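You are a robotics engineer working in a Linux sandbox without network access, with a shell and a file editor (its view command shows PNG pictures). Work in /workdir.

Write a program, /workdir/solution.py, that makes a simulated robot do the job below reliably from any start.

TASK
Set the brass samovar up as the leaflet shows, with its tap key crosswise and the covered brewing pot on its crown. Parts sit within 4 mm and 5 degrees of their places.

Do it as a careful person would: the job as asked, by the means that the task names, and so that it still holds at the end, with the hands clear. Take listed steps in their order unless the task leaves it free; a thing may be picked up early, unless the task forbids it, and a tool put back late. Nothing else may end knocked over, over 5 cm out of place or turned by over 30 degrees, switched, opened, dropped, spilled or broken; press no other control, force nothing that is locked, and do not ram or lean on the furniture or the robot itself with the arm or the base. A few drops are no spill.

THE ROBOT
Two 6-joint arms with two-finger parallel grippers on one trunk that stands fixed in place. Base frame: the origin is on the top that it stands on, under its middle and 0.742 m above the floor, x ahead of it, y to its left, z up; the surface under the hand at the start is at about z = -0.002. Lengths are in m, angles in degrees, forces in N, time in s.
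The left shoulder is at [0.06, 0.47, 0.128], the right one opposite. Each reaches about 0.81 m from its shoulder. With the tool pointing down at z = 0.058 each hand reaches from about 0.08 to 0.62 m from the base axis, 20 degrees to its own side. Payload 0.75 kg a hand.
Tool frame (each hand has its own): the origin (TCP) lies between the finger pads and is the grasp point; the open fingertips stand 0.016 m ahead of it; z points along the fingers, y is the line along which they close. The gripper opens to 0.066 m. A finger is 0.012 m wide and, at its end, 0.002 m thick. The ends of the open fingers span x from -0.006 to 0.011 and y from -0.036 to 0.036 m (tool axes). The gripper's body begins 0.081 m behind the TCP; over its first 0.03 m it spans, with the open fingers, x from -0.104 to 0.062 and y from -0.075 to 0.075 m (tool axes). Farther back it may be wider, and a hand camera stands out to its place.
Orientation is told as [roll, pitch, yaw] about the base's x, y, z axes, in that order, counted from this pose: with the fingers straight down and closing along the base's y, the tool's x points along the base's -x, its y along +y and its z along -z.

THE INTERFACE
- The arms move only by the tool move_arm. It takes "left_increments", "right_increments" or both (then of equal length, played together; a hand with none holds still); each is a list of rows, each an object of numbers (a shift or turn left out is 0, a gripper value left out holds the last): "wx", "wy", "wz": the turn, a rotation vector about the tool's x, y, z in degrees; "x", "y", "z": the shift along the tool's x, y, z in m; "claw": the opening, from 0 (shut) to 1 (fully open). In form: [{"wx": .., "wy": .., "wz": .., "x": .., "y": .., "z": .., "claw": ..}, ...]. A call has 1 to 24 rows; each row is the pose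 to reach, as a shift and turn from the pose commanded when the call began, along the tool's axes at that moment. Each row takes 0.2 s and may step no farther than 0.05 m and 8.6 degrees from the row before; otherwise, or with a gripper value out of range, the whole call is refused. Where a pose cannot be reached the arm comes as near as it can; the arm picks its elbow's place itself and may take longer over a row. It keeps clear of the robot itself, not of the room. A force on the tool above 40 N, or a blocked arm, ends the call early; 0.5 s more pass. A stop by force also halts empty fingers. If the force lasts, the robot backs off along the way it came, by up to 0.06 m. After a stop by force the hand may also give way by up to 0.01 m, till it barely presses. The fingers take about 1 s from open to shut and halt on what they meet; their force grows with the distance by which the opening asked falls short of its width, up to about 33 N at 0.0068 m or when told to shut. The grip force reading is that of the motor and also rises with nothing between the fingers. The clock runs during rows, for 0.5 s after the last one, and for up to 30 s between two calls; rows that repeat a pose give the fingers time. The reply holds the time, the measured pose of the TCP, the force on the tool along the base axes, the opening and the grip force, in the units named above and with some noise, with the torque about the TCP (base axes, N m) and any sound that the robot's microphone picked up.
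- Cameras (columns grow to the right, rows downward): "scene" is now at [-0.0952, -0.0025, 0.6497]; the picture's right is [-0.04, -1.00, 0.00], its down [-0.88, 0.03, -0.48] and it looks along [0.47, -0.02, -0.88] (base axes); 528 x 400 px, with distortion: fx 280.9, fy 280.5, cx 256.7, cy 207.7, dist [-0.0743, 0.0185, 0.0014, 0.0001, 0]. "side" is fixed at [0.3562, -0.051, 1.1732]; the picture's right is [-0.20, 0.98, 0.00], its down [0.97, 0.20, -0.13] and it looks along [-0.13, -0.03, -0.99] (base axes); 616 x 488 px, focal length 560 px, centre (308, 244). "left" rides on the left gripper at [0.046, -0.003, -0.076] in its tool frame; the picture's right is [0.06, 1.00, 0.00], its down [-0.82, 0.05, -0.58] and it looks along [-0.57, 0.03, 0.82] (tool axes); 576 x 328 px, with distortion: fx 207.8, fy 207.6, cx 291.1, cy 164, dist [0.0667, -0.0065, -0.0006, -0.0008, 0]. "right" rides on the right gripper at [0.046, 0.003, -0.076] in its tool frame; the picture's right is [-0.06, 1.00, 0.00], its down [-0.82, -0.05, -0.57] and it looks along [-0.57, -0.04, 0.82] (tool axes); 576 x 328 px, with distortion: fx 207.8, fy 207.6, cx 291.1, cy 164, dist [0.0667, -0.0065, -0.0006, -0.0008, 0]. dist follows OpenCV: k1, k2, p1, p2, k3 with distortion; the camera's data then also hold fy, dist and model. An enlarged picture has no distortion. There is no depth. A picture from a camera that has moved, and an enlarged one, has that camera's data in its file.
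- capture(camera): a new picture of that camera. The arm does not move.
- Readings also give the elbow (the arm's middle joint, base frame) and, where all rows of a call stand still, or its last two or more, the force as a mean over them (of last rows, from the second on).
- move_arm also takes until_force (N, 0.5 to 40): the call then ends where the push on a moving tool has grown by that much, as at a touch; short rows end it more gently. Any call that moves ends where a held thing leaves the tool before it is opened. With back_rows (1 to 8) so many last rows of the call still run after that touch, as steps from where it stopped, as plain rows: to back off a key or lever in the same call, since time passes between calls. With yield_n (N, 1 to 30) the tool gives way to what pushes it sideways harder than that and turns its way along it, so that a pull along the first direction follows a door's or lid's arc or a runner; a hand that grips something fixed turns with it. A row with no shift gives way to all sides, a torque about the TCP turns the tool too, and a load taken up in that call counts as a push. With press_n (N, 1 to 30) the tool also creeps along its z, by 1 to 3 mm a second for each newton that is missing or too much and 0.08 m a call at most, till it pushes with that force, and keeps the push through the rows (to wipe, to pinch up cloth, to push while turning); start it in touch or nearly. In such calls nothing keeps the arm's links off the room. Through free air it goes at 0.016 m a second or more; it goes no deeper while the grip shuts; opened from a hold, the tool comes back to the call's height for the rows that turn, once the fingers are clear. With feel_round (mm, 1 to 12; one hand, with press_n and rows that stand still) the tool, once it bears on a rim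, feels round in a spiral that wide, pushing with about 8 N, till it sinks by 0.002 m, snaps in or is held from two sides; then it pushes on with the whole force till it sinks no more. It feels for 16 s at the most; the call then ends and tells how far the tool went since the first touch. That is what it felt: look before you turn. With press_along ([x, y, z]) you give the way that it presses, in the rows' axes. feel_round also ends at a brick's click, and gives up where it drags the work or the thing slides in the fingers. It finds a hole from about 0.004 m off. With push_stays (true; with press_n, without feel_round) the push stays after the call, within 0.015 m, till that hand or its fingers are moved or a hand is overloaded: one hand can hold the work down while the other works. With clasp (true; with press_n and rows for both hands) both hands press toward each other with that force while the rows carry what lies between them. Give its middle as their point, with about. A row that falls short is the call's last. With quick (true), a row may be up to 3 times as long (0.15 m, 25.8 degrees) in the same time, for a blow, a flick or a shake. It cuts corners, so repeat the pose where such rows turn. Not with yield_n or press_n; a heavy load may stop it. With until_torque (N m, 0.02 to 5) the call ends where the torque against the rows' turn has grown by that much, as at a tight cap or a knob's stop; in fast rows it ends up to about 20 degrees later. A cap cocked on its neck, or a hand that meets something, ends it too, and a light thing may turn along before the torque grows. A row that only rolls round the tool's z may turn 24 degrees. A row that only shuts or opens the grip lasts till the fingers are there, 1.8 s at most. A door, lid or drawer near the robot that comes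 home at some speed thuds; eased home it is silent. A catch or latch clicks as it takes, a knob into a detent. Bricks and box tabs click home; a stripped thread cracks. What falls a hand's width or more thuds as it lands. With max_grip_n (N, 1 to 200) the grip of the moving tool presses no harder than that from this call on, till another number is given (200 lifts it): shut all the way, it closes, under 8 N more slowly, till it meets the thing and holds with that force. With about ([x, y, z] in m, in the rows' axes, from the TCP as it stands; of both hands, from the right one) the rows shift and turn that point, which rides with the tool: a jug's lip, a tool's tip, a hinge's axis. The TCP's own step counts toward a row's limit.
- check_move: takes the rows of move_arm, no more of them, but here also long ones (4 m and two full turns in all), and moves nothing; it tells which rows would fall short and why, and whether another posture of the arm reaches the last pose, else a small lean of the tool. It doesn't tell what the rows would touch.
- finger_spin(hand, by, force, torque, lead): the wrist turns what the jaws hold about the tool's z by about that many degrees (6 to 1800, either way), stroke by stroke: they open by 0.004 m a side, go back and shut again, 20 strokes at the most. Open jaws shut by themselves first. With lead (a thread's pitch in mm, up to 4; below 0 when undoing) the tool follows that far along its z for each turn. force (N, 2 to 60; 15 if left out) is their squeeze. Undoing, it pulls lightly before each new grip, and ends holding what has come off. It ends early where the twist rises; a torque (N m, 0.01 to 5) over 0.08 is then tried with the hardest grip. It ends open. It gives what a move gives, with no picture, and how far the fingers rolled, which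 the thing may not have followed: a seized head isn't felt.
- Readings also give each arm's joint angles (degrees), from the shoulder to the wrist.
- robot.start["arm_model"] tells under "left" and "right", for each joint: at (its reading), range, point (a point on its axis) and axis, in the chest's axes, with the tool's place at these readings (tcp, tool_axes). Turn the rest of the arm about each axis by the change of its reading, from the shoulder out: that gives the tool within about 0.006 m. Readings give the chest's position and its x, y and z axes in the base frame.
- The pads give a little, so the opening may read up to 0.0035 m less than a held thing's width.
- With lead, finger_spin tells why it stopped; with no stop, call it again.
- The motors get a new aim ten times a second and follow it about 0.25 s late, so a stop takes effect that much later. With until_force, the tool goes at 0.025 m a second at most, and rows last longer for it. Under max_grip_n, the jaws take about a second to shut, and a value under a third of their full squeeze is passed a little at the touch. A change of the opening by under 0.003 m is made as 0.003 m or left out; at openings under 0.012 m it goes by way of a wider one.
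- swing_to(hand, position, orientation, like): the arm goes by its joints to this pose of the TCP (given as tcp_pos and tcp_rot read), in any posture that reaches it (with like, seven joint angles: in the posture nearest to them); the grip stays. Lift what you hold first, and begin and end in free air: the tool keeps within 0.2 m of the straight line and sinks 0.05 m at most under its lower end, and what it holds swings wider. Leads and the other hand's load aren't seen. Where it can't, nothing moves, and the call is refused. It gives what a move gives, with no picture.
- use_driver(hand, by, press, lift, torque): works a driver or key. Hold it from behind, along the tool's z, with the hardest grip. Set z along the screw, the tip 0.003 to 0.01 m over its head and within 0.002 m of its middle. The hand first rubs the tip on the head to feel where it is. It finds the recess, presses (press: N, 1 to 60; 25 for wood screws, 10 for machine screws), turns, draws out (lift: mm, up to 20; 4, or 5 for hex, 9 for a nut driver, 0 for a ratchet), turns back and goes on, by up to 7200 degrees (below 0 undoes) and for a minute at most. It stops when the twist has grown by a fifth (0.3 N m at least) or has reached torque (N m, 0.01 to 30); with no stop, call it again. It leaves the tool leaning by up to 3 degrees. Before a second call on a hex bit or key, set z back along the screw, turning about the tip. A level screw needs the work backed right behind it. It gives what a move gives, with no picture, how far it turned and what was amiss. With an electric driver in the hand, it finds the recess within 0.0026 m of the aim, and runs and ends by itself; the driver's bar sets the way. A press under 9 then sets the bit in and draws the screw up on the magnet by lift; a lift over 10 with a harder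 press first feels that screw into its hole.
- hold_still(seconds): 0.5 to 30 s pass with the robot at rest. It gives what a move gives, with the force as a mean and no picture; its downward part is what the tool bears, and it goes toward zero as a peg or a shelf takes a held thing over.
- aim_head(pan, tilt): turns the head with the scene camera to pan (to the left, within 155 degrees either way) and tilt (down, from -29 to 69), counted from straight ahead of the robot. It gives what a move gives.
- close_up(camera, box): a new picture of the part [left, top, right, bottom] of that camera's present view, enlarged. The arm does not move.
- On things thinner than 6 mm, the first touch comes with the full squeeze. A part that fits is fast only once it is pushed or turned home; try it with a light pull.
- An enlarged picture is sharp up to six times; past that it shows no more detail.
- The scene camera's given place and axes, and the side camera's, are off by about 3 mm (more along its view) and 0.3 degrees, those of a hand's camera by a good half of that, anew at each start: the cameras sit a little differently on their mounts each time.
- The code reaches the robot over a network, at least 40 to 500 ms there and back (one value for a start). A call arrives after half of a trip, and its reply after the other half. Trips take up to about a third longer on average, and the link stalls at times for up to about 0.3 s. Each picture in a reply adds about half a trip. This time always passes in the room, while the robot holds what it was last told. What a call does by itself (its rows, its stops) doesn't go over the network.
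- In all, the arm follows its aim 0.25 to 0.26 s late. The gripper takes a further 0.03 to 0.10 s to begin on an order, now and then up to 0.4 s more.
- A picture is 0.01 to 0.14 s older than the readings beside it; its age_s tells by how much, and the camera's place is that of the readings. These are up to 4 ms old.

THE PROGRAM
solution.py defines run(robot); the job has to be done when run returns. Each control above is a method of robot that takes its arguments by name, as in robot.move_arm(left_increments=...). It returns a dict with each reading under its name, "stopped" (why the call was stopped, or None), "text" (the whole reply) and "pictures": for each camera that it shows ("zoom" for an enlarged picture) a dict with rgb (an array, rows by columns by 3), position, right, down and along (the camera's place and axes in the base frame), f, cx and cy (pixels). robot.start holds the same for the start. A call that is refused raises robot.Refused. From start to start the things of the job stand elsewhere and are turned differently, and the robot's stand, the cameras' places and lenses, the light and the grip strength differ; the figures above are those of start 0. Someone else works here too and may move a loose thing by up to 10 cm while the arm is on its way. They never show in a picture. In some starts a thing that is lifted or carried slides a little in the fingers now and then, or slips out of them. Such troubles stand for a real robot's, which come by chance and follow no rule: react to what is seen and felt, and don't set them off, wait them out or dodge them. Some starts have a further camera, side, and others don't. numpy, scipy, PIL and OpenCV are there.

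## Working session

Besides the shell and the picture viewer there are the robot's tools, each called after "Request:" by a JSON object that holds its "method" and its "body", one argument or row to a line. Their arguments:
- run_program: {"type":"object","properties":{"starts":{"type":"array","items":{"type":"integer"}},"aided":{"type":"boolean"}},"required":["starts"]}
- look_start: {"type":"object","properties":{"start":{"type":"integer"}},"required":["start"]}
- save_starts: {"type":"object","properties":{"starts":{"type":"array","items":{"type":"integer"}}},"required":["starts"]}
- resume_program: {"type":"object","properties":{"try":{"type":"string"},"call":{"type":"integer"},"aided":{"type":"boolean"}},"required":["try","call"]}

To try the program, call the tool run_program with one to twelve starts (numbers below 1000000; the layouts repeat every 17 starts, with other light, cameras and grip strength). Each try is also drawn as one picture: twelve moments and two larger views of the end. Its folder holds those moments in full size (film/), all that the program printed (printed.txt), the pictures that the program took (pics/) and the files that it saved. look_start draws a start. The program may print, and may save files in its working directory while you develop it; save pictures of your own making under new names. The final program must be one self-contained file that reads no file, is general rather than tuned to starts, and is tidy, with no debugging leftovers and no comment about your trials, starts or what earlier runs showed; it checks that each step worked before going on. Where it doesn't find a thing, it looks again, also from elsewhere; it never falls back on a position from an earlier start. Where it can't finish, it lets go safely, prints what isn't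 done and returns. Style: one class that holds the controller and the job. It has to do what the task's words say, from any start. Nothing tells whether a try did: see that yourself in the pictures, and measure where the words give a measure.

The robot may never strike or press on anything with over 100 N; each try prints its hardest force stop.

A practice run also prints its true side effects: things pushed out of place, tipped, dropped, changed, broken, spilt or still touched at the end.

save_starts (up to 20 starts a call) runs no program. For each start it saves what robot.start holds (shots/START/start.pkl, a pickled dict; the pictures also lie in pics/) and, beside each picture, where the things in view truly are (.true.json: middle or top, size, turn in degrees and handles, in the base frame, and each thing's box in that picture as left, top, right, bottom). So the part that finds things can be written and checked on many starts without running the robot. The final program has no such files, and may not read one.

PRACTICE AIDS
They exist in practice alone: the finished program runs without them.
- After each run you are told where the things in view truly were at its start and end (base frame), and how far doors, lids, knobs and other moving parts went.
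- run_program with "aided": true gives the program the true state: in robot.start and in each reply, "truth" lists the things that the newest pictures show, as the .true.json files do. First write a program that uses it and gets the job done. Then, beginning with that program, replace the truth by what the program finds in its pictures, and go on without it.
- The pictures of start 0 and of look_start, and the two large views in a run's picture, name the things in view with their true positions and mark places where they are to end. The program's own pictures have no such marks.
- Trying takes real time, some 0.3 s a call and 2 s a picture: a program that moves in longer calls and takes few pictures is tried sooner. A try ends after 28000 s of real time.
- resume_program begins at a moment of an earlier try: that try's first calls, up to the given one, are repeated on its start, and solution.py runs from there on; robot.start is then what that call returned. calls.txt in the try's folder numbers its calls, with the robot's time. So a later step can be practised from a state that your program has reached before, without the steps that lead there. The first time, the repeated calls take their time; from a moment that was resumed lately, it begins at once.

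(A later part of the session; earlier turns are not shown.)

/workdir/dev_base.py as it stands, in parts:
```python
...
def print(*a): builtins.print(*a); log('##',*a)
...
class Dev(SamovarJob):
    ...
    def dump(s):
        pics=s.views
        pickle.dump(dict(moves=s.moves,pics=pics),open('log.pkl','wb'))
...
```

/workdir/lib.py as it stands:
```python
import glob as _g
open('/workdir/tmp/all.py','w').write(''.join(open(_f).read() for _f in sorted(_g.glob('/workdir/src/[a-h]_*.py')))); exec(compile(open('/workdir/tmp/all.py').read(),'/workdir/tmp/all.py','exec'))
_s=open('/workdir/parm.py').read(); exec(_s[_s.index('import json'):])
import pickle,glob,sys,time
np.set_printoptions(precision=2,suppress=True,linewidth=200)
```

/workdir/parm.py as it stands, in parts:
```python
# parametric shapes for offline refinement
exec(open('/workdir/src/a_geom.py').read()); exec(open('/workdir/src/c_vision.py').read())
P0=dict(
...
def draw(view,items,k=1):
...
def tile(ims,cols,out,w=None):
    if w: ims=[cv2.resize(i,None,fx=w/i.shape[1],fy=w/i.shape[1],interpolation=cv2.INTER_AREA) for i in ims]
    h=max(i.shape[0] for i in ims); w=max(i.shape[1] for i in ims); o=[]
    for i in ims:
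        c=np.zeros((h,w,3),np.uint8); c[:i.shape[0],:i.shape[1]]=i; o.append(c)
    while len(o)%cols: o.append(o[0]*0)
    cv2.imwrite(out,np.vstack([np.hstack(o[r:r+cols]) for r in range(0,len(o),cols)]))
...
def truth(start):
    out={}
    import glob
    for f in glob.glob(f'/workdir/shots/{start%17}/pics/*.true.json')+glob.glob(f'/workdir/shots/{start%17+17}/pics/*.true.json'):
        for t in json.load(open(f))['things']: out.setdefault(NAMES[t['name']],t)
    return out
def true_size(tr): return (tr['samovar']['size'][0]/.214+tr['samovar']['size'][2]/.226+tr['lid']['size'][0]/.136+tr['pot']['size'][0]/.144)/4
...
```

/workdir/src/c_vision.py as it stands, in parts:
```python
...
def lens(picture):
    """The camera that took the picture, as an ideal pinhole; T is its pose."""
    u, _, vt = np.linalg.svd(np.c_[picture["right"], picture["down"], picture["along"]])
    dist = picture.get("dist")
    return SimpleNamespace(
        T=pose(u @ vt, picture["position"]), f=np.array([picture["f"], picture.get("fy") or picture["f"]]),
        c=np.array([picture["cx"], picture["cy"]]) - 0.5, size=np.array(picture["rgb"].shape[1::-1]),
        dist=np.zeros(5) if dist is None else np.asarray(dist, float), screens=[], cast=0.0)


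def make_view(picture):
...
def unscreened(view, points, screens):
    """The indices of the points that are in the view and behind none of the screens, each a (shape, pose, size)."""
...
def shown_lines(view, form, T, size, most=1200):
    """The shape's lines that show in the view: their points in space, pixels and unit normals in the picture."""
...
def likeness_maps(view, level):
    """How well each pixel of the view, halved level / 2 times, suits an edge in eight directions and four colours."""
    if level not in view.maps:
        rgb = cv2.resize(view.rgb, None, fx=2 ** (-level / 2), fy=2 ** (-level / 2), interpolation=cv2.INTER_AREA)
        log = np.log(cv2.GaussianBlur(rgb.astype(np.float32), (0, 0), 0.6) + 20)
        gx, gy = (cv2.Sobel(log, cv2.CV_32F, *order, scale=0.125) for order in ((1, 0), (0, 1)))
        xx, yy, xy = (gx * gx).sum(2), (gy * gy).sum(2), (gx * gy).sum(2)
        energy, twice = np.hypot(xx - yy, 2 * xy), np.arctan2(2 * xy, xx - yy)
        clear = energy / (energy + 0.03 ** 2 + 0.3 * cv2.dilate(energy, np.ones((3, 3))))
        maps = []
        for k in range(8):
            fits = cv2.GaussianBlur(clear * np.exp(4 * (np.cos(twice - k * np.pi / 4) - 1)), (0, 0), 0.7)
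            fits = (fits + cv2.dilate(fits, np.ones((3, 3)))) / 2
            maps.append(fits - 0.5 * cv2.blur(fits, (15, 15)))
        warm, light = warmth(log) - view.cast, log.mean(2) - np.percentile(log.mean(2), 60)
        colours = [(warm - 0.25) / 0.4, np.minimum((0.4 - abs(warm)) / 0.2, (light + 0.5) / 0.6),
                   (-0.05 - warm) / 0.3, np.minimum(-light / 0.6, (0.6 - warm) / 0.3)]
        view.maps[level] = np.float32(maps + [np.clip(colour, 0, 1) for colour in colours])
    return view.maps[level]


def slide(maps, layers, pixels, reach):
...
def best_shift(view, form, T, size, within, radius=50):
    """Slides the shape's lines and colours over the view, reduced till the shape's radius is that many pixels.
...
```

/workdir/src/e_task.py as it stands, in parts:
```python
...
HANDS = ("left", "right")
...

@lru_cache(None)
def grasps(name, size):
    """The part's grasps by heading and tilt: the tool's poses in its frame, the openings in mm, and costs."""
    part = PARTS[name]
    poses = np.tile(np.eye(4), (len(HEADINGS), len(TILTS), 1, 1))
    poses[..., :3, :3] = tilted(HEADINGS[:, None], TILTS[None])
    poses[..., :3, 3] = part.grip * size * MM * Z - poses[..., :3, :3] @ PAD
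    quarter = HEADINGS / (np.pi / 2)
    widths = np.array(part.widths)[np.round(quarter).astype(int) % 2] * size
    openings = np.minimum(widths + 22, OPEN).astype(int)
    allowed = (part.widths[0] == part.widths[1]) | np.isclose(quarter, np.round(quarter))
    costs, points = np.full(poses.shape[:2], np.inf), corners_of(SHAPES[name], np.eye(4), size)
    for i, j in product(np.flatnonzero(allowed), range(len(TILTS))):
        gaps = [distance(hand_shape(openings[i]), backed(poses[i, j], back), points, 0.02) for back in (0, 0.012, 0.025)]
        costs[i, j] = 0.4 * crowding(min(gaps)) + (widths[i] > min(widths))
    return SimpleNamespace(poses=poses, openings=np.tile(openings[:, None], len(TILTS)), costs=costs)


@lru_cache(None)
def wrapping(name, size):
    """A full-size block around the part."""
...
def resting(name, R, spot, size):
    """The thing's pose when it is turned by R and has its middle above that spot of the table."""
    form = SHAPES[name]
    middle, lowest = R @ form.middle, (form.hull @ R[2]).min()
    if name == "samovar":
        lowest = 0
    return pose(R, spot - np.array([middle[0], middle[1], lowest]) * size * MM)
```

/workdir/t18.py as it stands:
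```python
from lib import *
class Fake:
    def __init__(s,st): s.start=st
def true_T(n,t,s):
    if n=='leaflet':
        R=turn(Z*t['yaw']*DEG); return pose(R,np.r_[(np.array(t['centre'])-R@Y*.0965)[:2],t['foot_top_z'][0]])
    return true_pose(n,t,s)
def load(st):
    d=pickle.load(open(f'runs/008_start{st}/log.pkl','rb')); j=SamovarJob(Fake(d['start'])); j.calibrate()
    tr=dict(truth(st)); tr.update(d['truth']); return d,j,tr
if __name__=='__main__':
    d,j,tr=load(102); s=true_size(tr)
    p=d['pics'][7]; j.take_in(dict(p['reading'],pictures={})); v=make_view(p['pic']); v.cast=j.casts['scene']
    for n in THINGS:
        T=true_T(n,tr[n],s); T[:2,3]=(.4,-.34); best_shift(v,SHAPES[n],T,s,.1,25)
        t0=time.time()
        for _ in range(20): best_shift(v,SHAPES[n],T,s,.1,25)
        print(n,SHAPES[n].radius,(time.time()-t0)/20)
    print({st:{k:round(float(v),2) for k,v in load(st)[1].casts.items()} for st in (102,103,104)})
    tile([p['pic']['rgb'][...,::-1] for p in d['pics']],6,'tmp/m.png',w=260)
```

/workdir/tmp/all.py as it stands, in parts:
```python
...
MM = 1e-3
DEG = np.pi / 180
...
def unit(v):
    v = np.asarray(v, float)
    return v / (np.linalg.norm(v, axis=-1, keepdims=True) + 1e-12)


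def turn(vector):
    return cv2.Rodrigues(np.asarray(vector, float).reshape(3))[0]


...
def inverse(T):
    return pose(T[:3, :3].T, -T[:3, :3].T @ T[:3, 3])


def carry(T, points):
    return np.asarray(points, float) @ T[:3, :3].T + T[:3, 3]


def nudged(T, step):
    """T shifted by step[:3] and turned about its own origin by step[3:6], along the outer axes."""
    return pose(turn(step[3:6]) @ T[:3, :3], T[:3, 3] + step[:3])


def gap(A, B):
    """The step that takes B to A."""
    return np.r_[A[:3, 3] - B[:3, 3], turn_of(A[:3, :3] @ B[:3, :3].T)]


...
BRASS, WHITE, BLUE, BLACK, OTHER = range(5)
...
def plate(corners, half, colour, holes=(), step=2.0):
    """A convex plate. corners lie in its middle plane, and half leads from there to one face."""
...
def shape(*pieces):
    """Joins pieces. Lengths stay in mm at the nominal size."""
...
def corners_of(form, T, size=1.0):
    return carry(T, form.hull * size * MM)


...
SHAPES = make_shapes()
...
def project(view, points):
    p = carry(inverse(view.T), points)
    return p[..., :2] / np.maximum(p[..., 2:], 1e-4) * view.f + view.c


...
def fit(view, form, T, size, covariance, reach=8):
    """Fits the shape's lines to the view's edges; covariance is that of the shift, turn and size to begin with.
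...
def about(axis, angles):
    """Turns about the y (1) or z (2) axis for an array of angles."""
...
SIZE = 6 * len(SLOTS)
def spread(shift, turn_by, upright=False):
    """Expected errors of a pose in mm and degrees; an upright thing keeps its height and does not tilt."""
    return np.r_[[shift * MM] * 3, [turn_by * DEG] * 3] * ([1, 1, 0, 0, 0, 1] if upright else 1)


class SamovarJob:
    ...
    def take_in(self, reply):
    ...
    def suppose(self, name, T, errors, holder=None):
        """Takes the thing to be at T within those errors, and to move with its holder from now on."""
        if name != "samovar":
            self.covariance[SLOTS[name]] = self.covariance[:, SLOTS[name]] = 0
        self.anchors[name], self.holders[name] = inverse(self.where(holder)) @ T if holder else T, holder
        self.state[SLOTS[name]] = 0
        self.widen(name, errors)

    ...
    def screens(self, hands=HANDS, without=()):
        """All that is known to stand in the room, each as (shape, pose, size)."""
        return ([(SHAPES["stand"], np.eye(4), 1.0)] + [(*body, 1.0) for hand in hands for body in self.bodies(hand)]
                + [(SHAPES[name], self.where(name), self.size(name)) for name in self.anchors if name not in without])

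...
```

View /workdir/tmp/m.png

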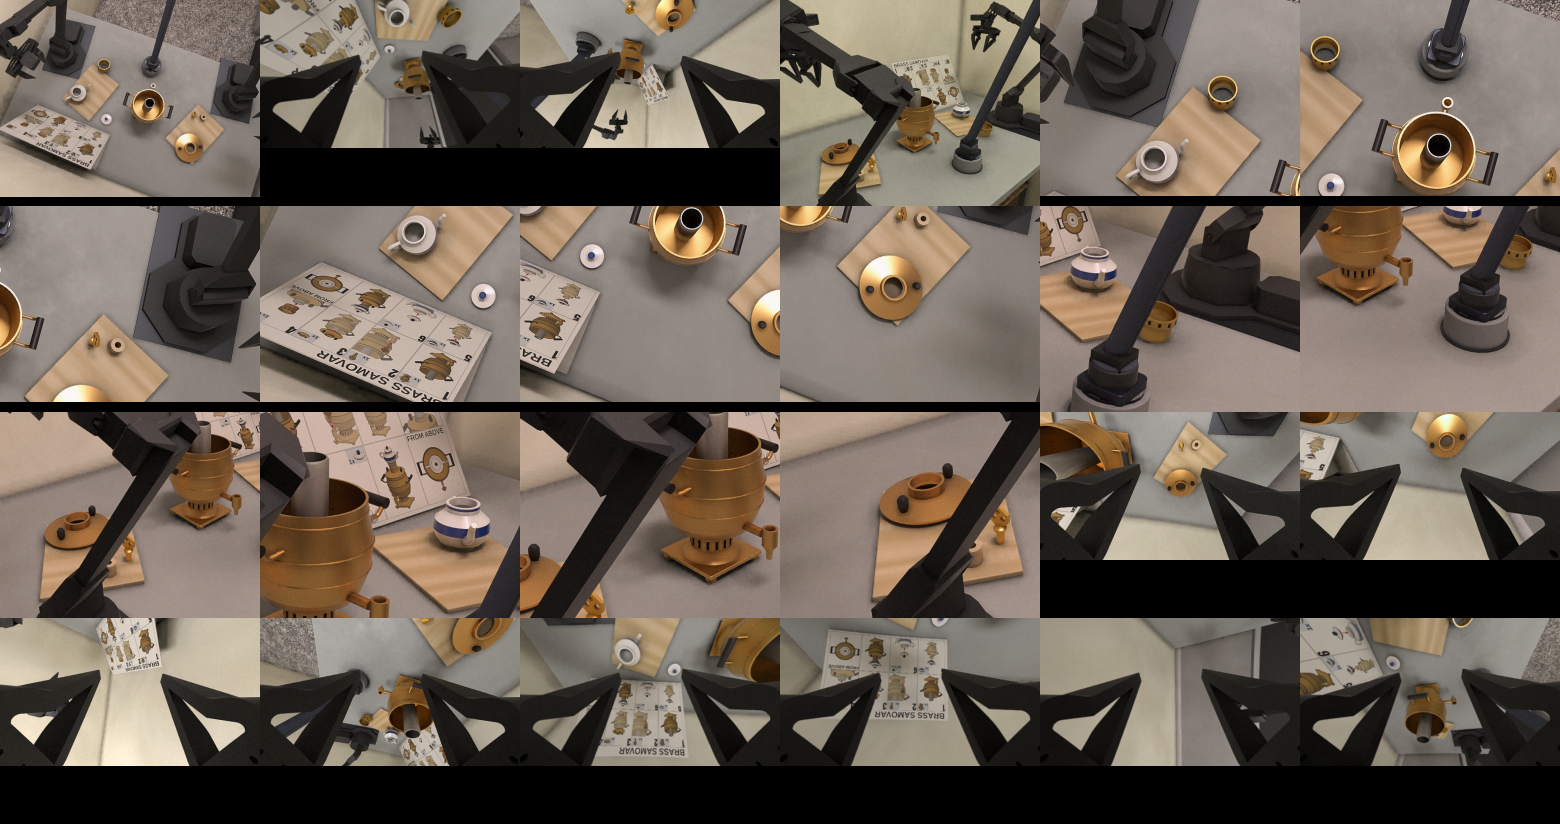

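```bash
cd /workdir && python - <<'E'
import re
s=open('src/c_vision.py').read()
s=s.replace('''dist=np.zeros(5) if dist is None else np.asarray(dist, float), screens=[], cast=0.0)''','''dist=np.zeros(5) if dist is None else np.asarray(dist, float), screens=[], cast=0.0, mask=None)''')
s=s.replace('''        view.maps[level] = np.float32(maps + [np.clip(colour, 0, 1) for colour in colours])
''','''        view.maps[level] = np.float32(maps + [np.clip(colour, 0, 1) for colour in colours])
        if view.mask is not None:
            view.maps[level] *= cv2.resize(view.mask, warm.shape[::-1])
''')
s+='''

def masked(view, height):
    """The view with all blanked out that hides the level at that height."""
    pixels = np.stack(np.meshgrid(*[np.linspace(3, n - 4, n // 5) for n in view.size]), -1)
    rays = np.c_[((pixels - view.c) / view.f).reshape(-1, 2), np.ones(pixels[..., 0].size)] @ view.T[:3, :3].T
    points = view.T[:3, 3] + rays * (view.T[2, 3] - height) / np.maximum(-rays[:, 2:], 0.05)
    mask = np.isin(np.arange(len(points)), unscreened(view, points, view.screens)).reshape(pixels.shape[:2])
    return SimpleNamespace(**dict(vars(view), screens=[], maps={}, mask=np.float32(mask)))
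'''
open('src/c_vision.py','w').write(s)
s=open('src/e_task.py').read()
s+='''

@lru_cache(None)
def attitudes(name):
    """The turns in which the thing may rest."""
    rests = dict(samovar=[(0, 360, 15)], leaflet=[(0, 360, 10)], key=[(0, 180, 20), (101, 360, 12)], lid=[(0, 180, 20)],
                 crown=[(0, 1, 1), (84, 360, 30)], pot=[(0, 360, 20)], cover=[(0, 1, 1), (25, 360, 45), (135, 360, 30)])
    return [about(2, yaw * DEG) @ turn(X * tilt * DEG) for tilt, span, step in rests[name] for yaw in range(0, span, step)]


def sightings(view, name, size, spots, within):
    """Poses in which the view may show the thing resting near those spots, with their scores, the likeliest first."""
    form, eye, found = SHAPES[name], view.T[:3, 3], []
    for spot, R in product(spots, attitudes(name)):
        T = resting(name, R, spot, size)
        score, S = best_shift(view, form, T, size, within, radius=30)
        ray = carry(S, form.middle * size * MM) - eye
        found.append((score, nudged(S, np.r_[ray * (T[2, 3] - S[2, 3]) / min(ray[2], -1e-3), 0, 0, 0])))
    return sorted(found, key=lambda sighting: -sighting[0])
'''
open('src/e_task.py','w').write(s)
E
cat > t19.py <<'E'
from t18 import *
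MID={'samovar':(0,-22,113),'key':(0,0,29),'lid':(0,0,18.5),'crown':(0,0,21),'pot':(0,0,33),'cover':(0,0,15),'leaflet':(0,96.5,131)}
ORDER=('samovar','leaflet','lid','pot','crown','cover','key')
for st in map(int,sys.argv[1:]):
    d,j,tr=load(st); s=true_size(tr); j.state[SIZE]=s-1; print('START',st)
    tz=true_T('samovar',tr['samovar'],s)[2,3]
    for n in ORDER:
        if n not in tr: continue
        out=[]; t0=time.time()
        for p in d['pics'][:16]:
            cam=p['camera']; big=n in('samovar','leaflet')
            if big!=(p['key']=='full') or (cam in HANDS and not big) or (p['key']!='full' and len(p['key'])>2): continue
            j.take_in(dict(p['reading'],pictures={})); v=make_view(p['pic']); v.cast=j.casts[cam]; v.screens=j.screens()
            Tt=true_T(n,tr[n],s); share=len(shown_lines(v,SHAPES[n],Tt,s,300)[0])/max(1,len(shown_lines(SimpleNamespace(T=v.T,f=np.ones(2),c=np.full(2,1e6),size=np.full(2,2e6),screens=[]),SHAPES[n],Tt,s,300)[0]))
            sp=.15
            spots=np.array(list(product(np.arange(0,.66,sp),np.arange(-.525,.56,sp),[tz+.004]))) if big else np.array(list(product(p['key'][0]+np.array([-.08,.08]),p['key'][1]+np.array([-.09,.09]),[tz+.004])))
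            m=masked(v,tz+(.1 if big else .02))
            res=sightings(m,n,s if n!='samovar' else 1,spots,.11)
            dist=[np.linalg.norm(np.cross(carry(T,np.array(MID[n])*s*MM)-tr[n]['centre'],unit(tr[n]['centre']-v.T[:3,3]))) for _,T in res]
            lim=.012+.2*SHAPES[n].radius*MM
            good=max([sc for (sc,_),e in zip(res,dist) if e<lim],default=0); bad=max([sc for (sc,_),e in zip(res,dist) if e>2*lim],default=0)
            out.append((cam[:2],share,good,bad))
        print(f' {n:8s}',' '.join(f'{c}[{sh:.1f}]{g*100:.0f}/{b*100:.0f}' for c,sh,g,b in out if sh>.25),'| empty max',' '.join(f'{b*100:.0f}' for b in sorted([b for c,sh,g,b in out if sh<=.25])[::-1][:3]),f'{time.time()-t0:.0f}s',flush=True)
        j.suppose(n,true_T(n,tr[n],s),spread(1,1))
E
(OMP_NUM_THREADS=1 python t19.py 102 103 104 105 106 107 > tmp/a.txt 2>&1 &  OMP_NUM_THREADS=1 python t19.py 108 109 110 111 112 113 > tmp/b.txt 2>&1; wait); cat tmp/a.txt tmp/b.txt
```

```text
START 102
 samovar  sc[1.0]22/7 ri[1.0]16/17 le[1.0]17/17 si[1.0]16/11 | empty max  8s
 leaflet  sc[0.9]23/17 ri[0.6]19/37 le[0.7]11/43 si[0.6]12/19 | empty max  8s
 lid      sc[0.5]11/4 si[0.9]0/5 si[0.4]0/6 si[0.9]17/4 | empty max 7 6 6 2s
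 pot      sc[0.3]3/10 sc[0.3]0/7 si[1.0]16/5 si[0.4]0/6 si[1.0]20/5 | empty max 11 8 8 3s
 crown    sc[1.0]24/6 sc[1.0]0/5 si[0.5]12/3 si[0.5]7/6 | empty max 11 7 7 4s
 cover    sc[0.4]0/8 sc[0.7]20/7 sc[0.7]22/6 | empty max 10 9 9 7s
 key      si[1.0]20/10 si[0.6]10/15 si[1.0]20/6 | empty max 16 9 8 10s
START 103
 samovar  sc[0.6]10/8 ri[1.0]17/19 le[0.9]9/16 si[1.0]9/12 | empty max  9s
 leaflet  sc[1.0]28/32 ri[1.0]20/33 le[0.9]16/33 si[0.7]14/21 | empty max  9s
 lid      sc[0.7]0/3 sc[0.9]21/4 si[0.6]0/7 si[0.3]0/8 si[0.6]9/14 | empty max 8 8 8 2s
 pot      sc[0.8]14/4 si[1.0]9/7 si[1.0]0/11 si[1.0]21/6 si[1.0]10/7 | empty max 10 8 8 3s
 crown    sc[0.6]0/7 sc[1.0]22/7 si[0.7]5/5 si[0.7]0/6 si[0.7]10/5 si[0.7]9/7 | empty max 9 7 5 4s
 cover    si[1.0]16/8 si[1.0]9/7 si[1.0]0/8 si[1.0]22/9 | empty max 10 9 9 6s
 key      sc[1.0]19/6 sc[1.0]7/10 sc[1.0]0/6 si[1.0]24/12 si[1.0]12/12 si[1.0]20/19 | empty max 15 11 11 10s
START 104
 samovar  sc[1.0]24/12 ri[0.9]19/19 le[1.0]19/17 si[0.6]13/11 | empty max  9s
 leaflet  sc[0.5]9/21 ri[0.5]41/25 le[0.6]11/33 si[1.0]20/26 | empty max  9s
 lid      sc[0.4]0/5 sc[1.0]22/4 si[1.0]31/4 | empty max 7 6 5 2s
 pot      sc[1.0]18/7 sc[1.0]23/6 si[0.6]8/5 si[0.6]10/5 | empty max 16 11 8 3s
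 crown    sc[0.7]0/10 sc[1.0]29/8 sc[0.3]0/13 si[1.0]21/7 si[1.0]0/8 | empty max 12 9 9 3s
 cover    sc[1.0]24/9 sc[1.0]0/6 sc[1.0]22/12 | empty max 7 7 7 6s
 key      sc[1.0]10/18 sc[1.0]19/4 sc[0.7]0/13 sc[1.0]24/11 si[0.8]3/6 si[1.0]20/4 si[1.0]20/10 | empty max 8 6 6 9s
START 105
 samovar  sc[1.0]25/7 ri[1.0]7/22 le[0.7]10/16 si[1.0]23/11 | empty max  9s
 leaflet  sc[1.0]17/33 ri[0.8]10/31 si[1.0]19/27 | empty max 34 8s
 lid      sc[0.5]2/3 si[0.4]7/3 | empty max 8 6 6 2s
 pot      sc[0.6]0/11 sc[1.0]16/6 si[0.7]0/16 si[1.0]26/7 | empty max 17 10 9 3s
 crown    sc[1.0]28/7 sc[0.9]0/6 sc[0.3]0/7 si[1.0]18/3 si[1.0]0/4 | empty max 7 6 6 3s
 cover    sc[1.0]6/9 sc[1.0]33/8 si[1.0]33/8 si[1.0]37/7 | empty max 8 8 8 6s
 key      sc[1.0]0/10 sc[1.0]15/7 si[1.0]17/3 si[0.9]0/11 | empty max 12 9 7 10s
START 106
 samovar  sc[1.0]24/11 ri[1.0]14/20 le[1.0]19/14 si[1.0]21/14 | empty max  9s
 leaflet  sc[0.9]23/38 ri[0.7]22/32 le[1.0]23/30 si[0.5]10/28 | empty max  8s
 lid      si[1.0]6/9 si[0.8]16/7 si[1.0]28/6 | empty max 8 8 6 2s
 pot      sc[0.4]0/16 sc[0.9]7/6 si[0.5]0/5 si[0.5]0/7 | empty max 15 8 8 3s
 crown    sc[1.0]30/9 sc[1.0]0/10 si[0.3]6/9 si[0.3]3/10 | empty max 14 13 10 3s
 cover    sc[0.9]34/7 si[1.0]13/13 si[1.0]0/8 si[1.0]29/10 | empty max 14 11 10 6s
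 key      sc[1.0]0/14 sc[1.0]23/8 sc[0.5]0/13 si[1.0]31/9 si[0.3]0/13 si[1.0]24/12 | empty max 12 12 11 9s
START 107
 samovar  sc[0.9]13/7 ri[0.8]20/20 le[0.9]17/17 si[0.9]19/7 | empty max  8s
 leaflet  sc[1.0]24/27 ri[0.6]18/33 le[0.6]19/36 si[0.8]14/21 | empty max  8s
 lid      sc[0.9]0/5 sc[1.0]32/4 si[0.9]0/6 si[1.0]35/9 si[0.3]0/4 | empty max 5 5 5 2s
 pot      sc[1.0]24/7 | empty max 17 15 9 3s
 crown    sc[1.0]20/4 sc[1.0]22/4 sc[1.0]4/5 si[1.0]28/4 si[1.0]31/11 | empty max 15 11 10 3s
 cover    sc[0.7]18/8 sc[0.7]20/8 | empty max 14 8 8 5s
 key      sc[1.0]17/5 sc[1.0]0/17 sc[1.0]16/6 si[1.0]18/8 si[1.0]0/13 si[1.0]21/11 | empty max 14 9 6 9s
START 108
 samovar  sc[1.0]28/13 ri[1.0]16/24 le[1.0]18/17 si[1.0]21/10 | empty max  8s
 leaflet  sc[0.7]13/27 ri[0.6]18/32 le[0.6]15/37 si[0.6]14/18 | empty max  8s
 lid      sc[0.3]0/5 sc[0.8]22/0 si[0.3]0/5 si[0.3]5/4 | empty max 7 7 6 2s
 pot      sc[0.7]13/12 sc[0.5]0/11 sc[1.0]18/7 sc[0.4]0/5 si[0.8]15/5 si[1.0]23/4 | empty max 9 5 5 4s
 crown    sc[1.0]27/8 sc[1.0]11/8 si[1.0]23/7 si[1.0]25/7 si[0.3]0/7 | empty max 10 9 7 4s
 cover    sc[1.0]33/9 sc[1.0]30/7 si[1.0]31/8 si[1.0]24/10 | empty max 9 8 8 7s
 key      sc[1.0]13/13 sc[1.0]9/16 si[1.0]0/11 si[1.0]21/13 si[1.0]19/12 | empty max 13 11 10 10s
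START 109
 samovar  sc[0.7]10/8 ri[1.0]17/20 le[1.0]17/19 si[1.0]20/10 | empty max  10s
 leaflet  sc[0.9]20/22 ri[0.6]19/28 le[0.6]14/33 si[0.6]13/19 | empty max  9s
 lid      sc[0.6]12/2 si[0.9]5/5 si[0.4]0/7 si[0.9]11/6 | empty max 8 8 8 2s
 pot      sc[1.0]6/6 sc[1.0]30/7 si[0.7]8/5 si[0.7]6/6 si[0.9]0/5 si[1.0]19/0 si[0.4]0/5 | empty max 9 6 5 4s
 crown    si[1.0]35/6 si[1.0]19/7 si[1.0]24/5 | empty max 8 8 7 4s
 cover    sc[0.6]15/10 sc[1.0]33/7 si[0.9]17/11 si[0.9]25/7 | empty max 11 9 9 7s
 key      sc[1.0]23/11 sc[1.0]6/7 si[1.0]27/12 si[1.0]15/11 si[0.4]0/19 | empty max 15 11 10 10s
START 110
 samovar  sc[0.9]11/9 ri[1.0]17/21 le[1.0]14/15 si[1.0]22/18 | empty max  9s
 leaflet  sc[0.5]29/21 ri[0.6]22/31 le[0.8]14/33 si[0.6]11/29 | empty max  8s
 lid      sc[0.9]0/5 sc[0.9]24/4 si[1.0]6/16 si[0.7]6/8 si[1.0]7/6 | empty max 7 7 7 2s
 pot      sc[1.0]18/11 si[0.4]4/5 si[1.0]6/5 si[0.5]0/12 si[1.0]10/6 | empty max 9 8 8 3s
 crown    sc[1.0]7/4 sc[1.0]17/3 sc[0.3]0/7 | empty max 16 10 9 3s
 cover    sc[1.0]39/8 sc[1.0]0/6 si[1.0]10/8 si[1.0]0/7 si[1.0]20/8 si[1.0]13/8 | empty max 9 8 7 5s
 key      si[1.0]22/12 si[1.0]24/24 si[0.9]16/16 | empty max 13 12 12 9s
START 111
 samovar  sc[0.9]10/8 ri[1.0]17/17 le[1.0]10/16 si[1.0]20/8 | empty max  9s
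 leaflet  sc[0.9]23/24 ri[0.6]17/27 le[0.8]18/34 si[0.8]12/19 | empty max  8s
 lid      sc[0.6]0/5 sc[0.7]15/0 si[0.6]0/5 si[1.0]22/3 | empty max 7 7 6 2s
 pot      sc[0.6]7/6 sc[0.6]0/14 sc[0.4]0/9 si[1.0]21/8 si[0.6]0/6 si[0.6]11/3 | empty max 6 6 5 3s
 crown    sc[0.9]28/10 sc[0.9]14/6 si[0.3]0/7 si[0.3]1/7 | empty max 11 8 8 3s
 cover    sc[0.7]0/6 sc[0.8]0/7 sc[1.0]39/6 sc[0.9]23/8 | empty max 9 8 8 6s
 key      sc[1.0]21/6 sc[0.3]0/14 si[1.0]26/7 si[1.0]27/10 | empty max 12 11 10 10s
START 112
 samovar  sc[1.0]21/14 ri[1.0]20/20 le[1.0]20/16 si[0.7]11/16 | empty max  9s
 leaflet  sc[0.5]8/25 ri[0.6]24/33 le[0.8]18/40 si[0.9]27/23 | empty max  8s
 lid      sc[1.0]27/6 si[0.6]0/4 si[1.0]32/6 | empty max 8 6 6 2s
 pot      sc[0.4]0/5 sc[1.0]25/0 si[0.9]19/5 si[0.5]0/7 | empty max 7 6 5 3s
 crown    sc[1.0]30/4 sc[1.0]0/14 sc[0.5]0/8 | empty max 17 11 9 3s
 cover    sc[1.0]33/8 sc[0.3]0/10 si[0.3]4/8 | empty max 9 8 8 7s
 key      sc[1.0]20/7 si[1.0]20/6 si[0.9]0/12 | empty max 11 10 7 10s
START 113
 samovar  sc[0.6]9/9 ri[1.0]18/20 le[1.0]19/17 si[1.0]23/24 | empty max  8s
 leaflet  sc[0.9]15/24 ri[0.5]29/26 le[0.7]11/43 si[0.5]12/21 | empty max  8s
 lid      sc[0.7]21/5 si[0.7]0/9 si[0.7]6/7 si[0.3]0/6 | empty max 8 8 7 2s
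 pot      sc[0.9]17/4 si[1.0]7/6 si[1.0]0/6 si[0.7]0/9 si[1.0]18/4 | empty max 19 9 8 3s
 crown    sc[1.0]24/8 sc[1.0]28/5 si[0.6]11/4 si[0.6]7/5 | empty max 12 9 8 3s
 cover    sc[1.0]40/7 sc[0.5]0/9 si[0.5]12/9 si[0.5]5/8 si[0.5]12/10 | empty max 23 8 7 5s
 key      sc[1.0]18/10 sc[1.0]0/6 sc[1.0]18/11 sc[0.5]7/7 si[1.0]26/11 si[1.0]21/13 si[1.0]24/17 | empty max 17 10 8 8s
```

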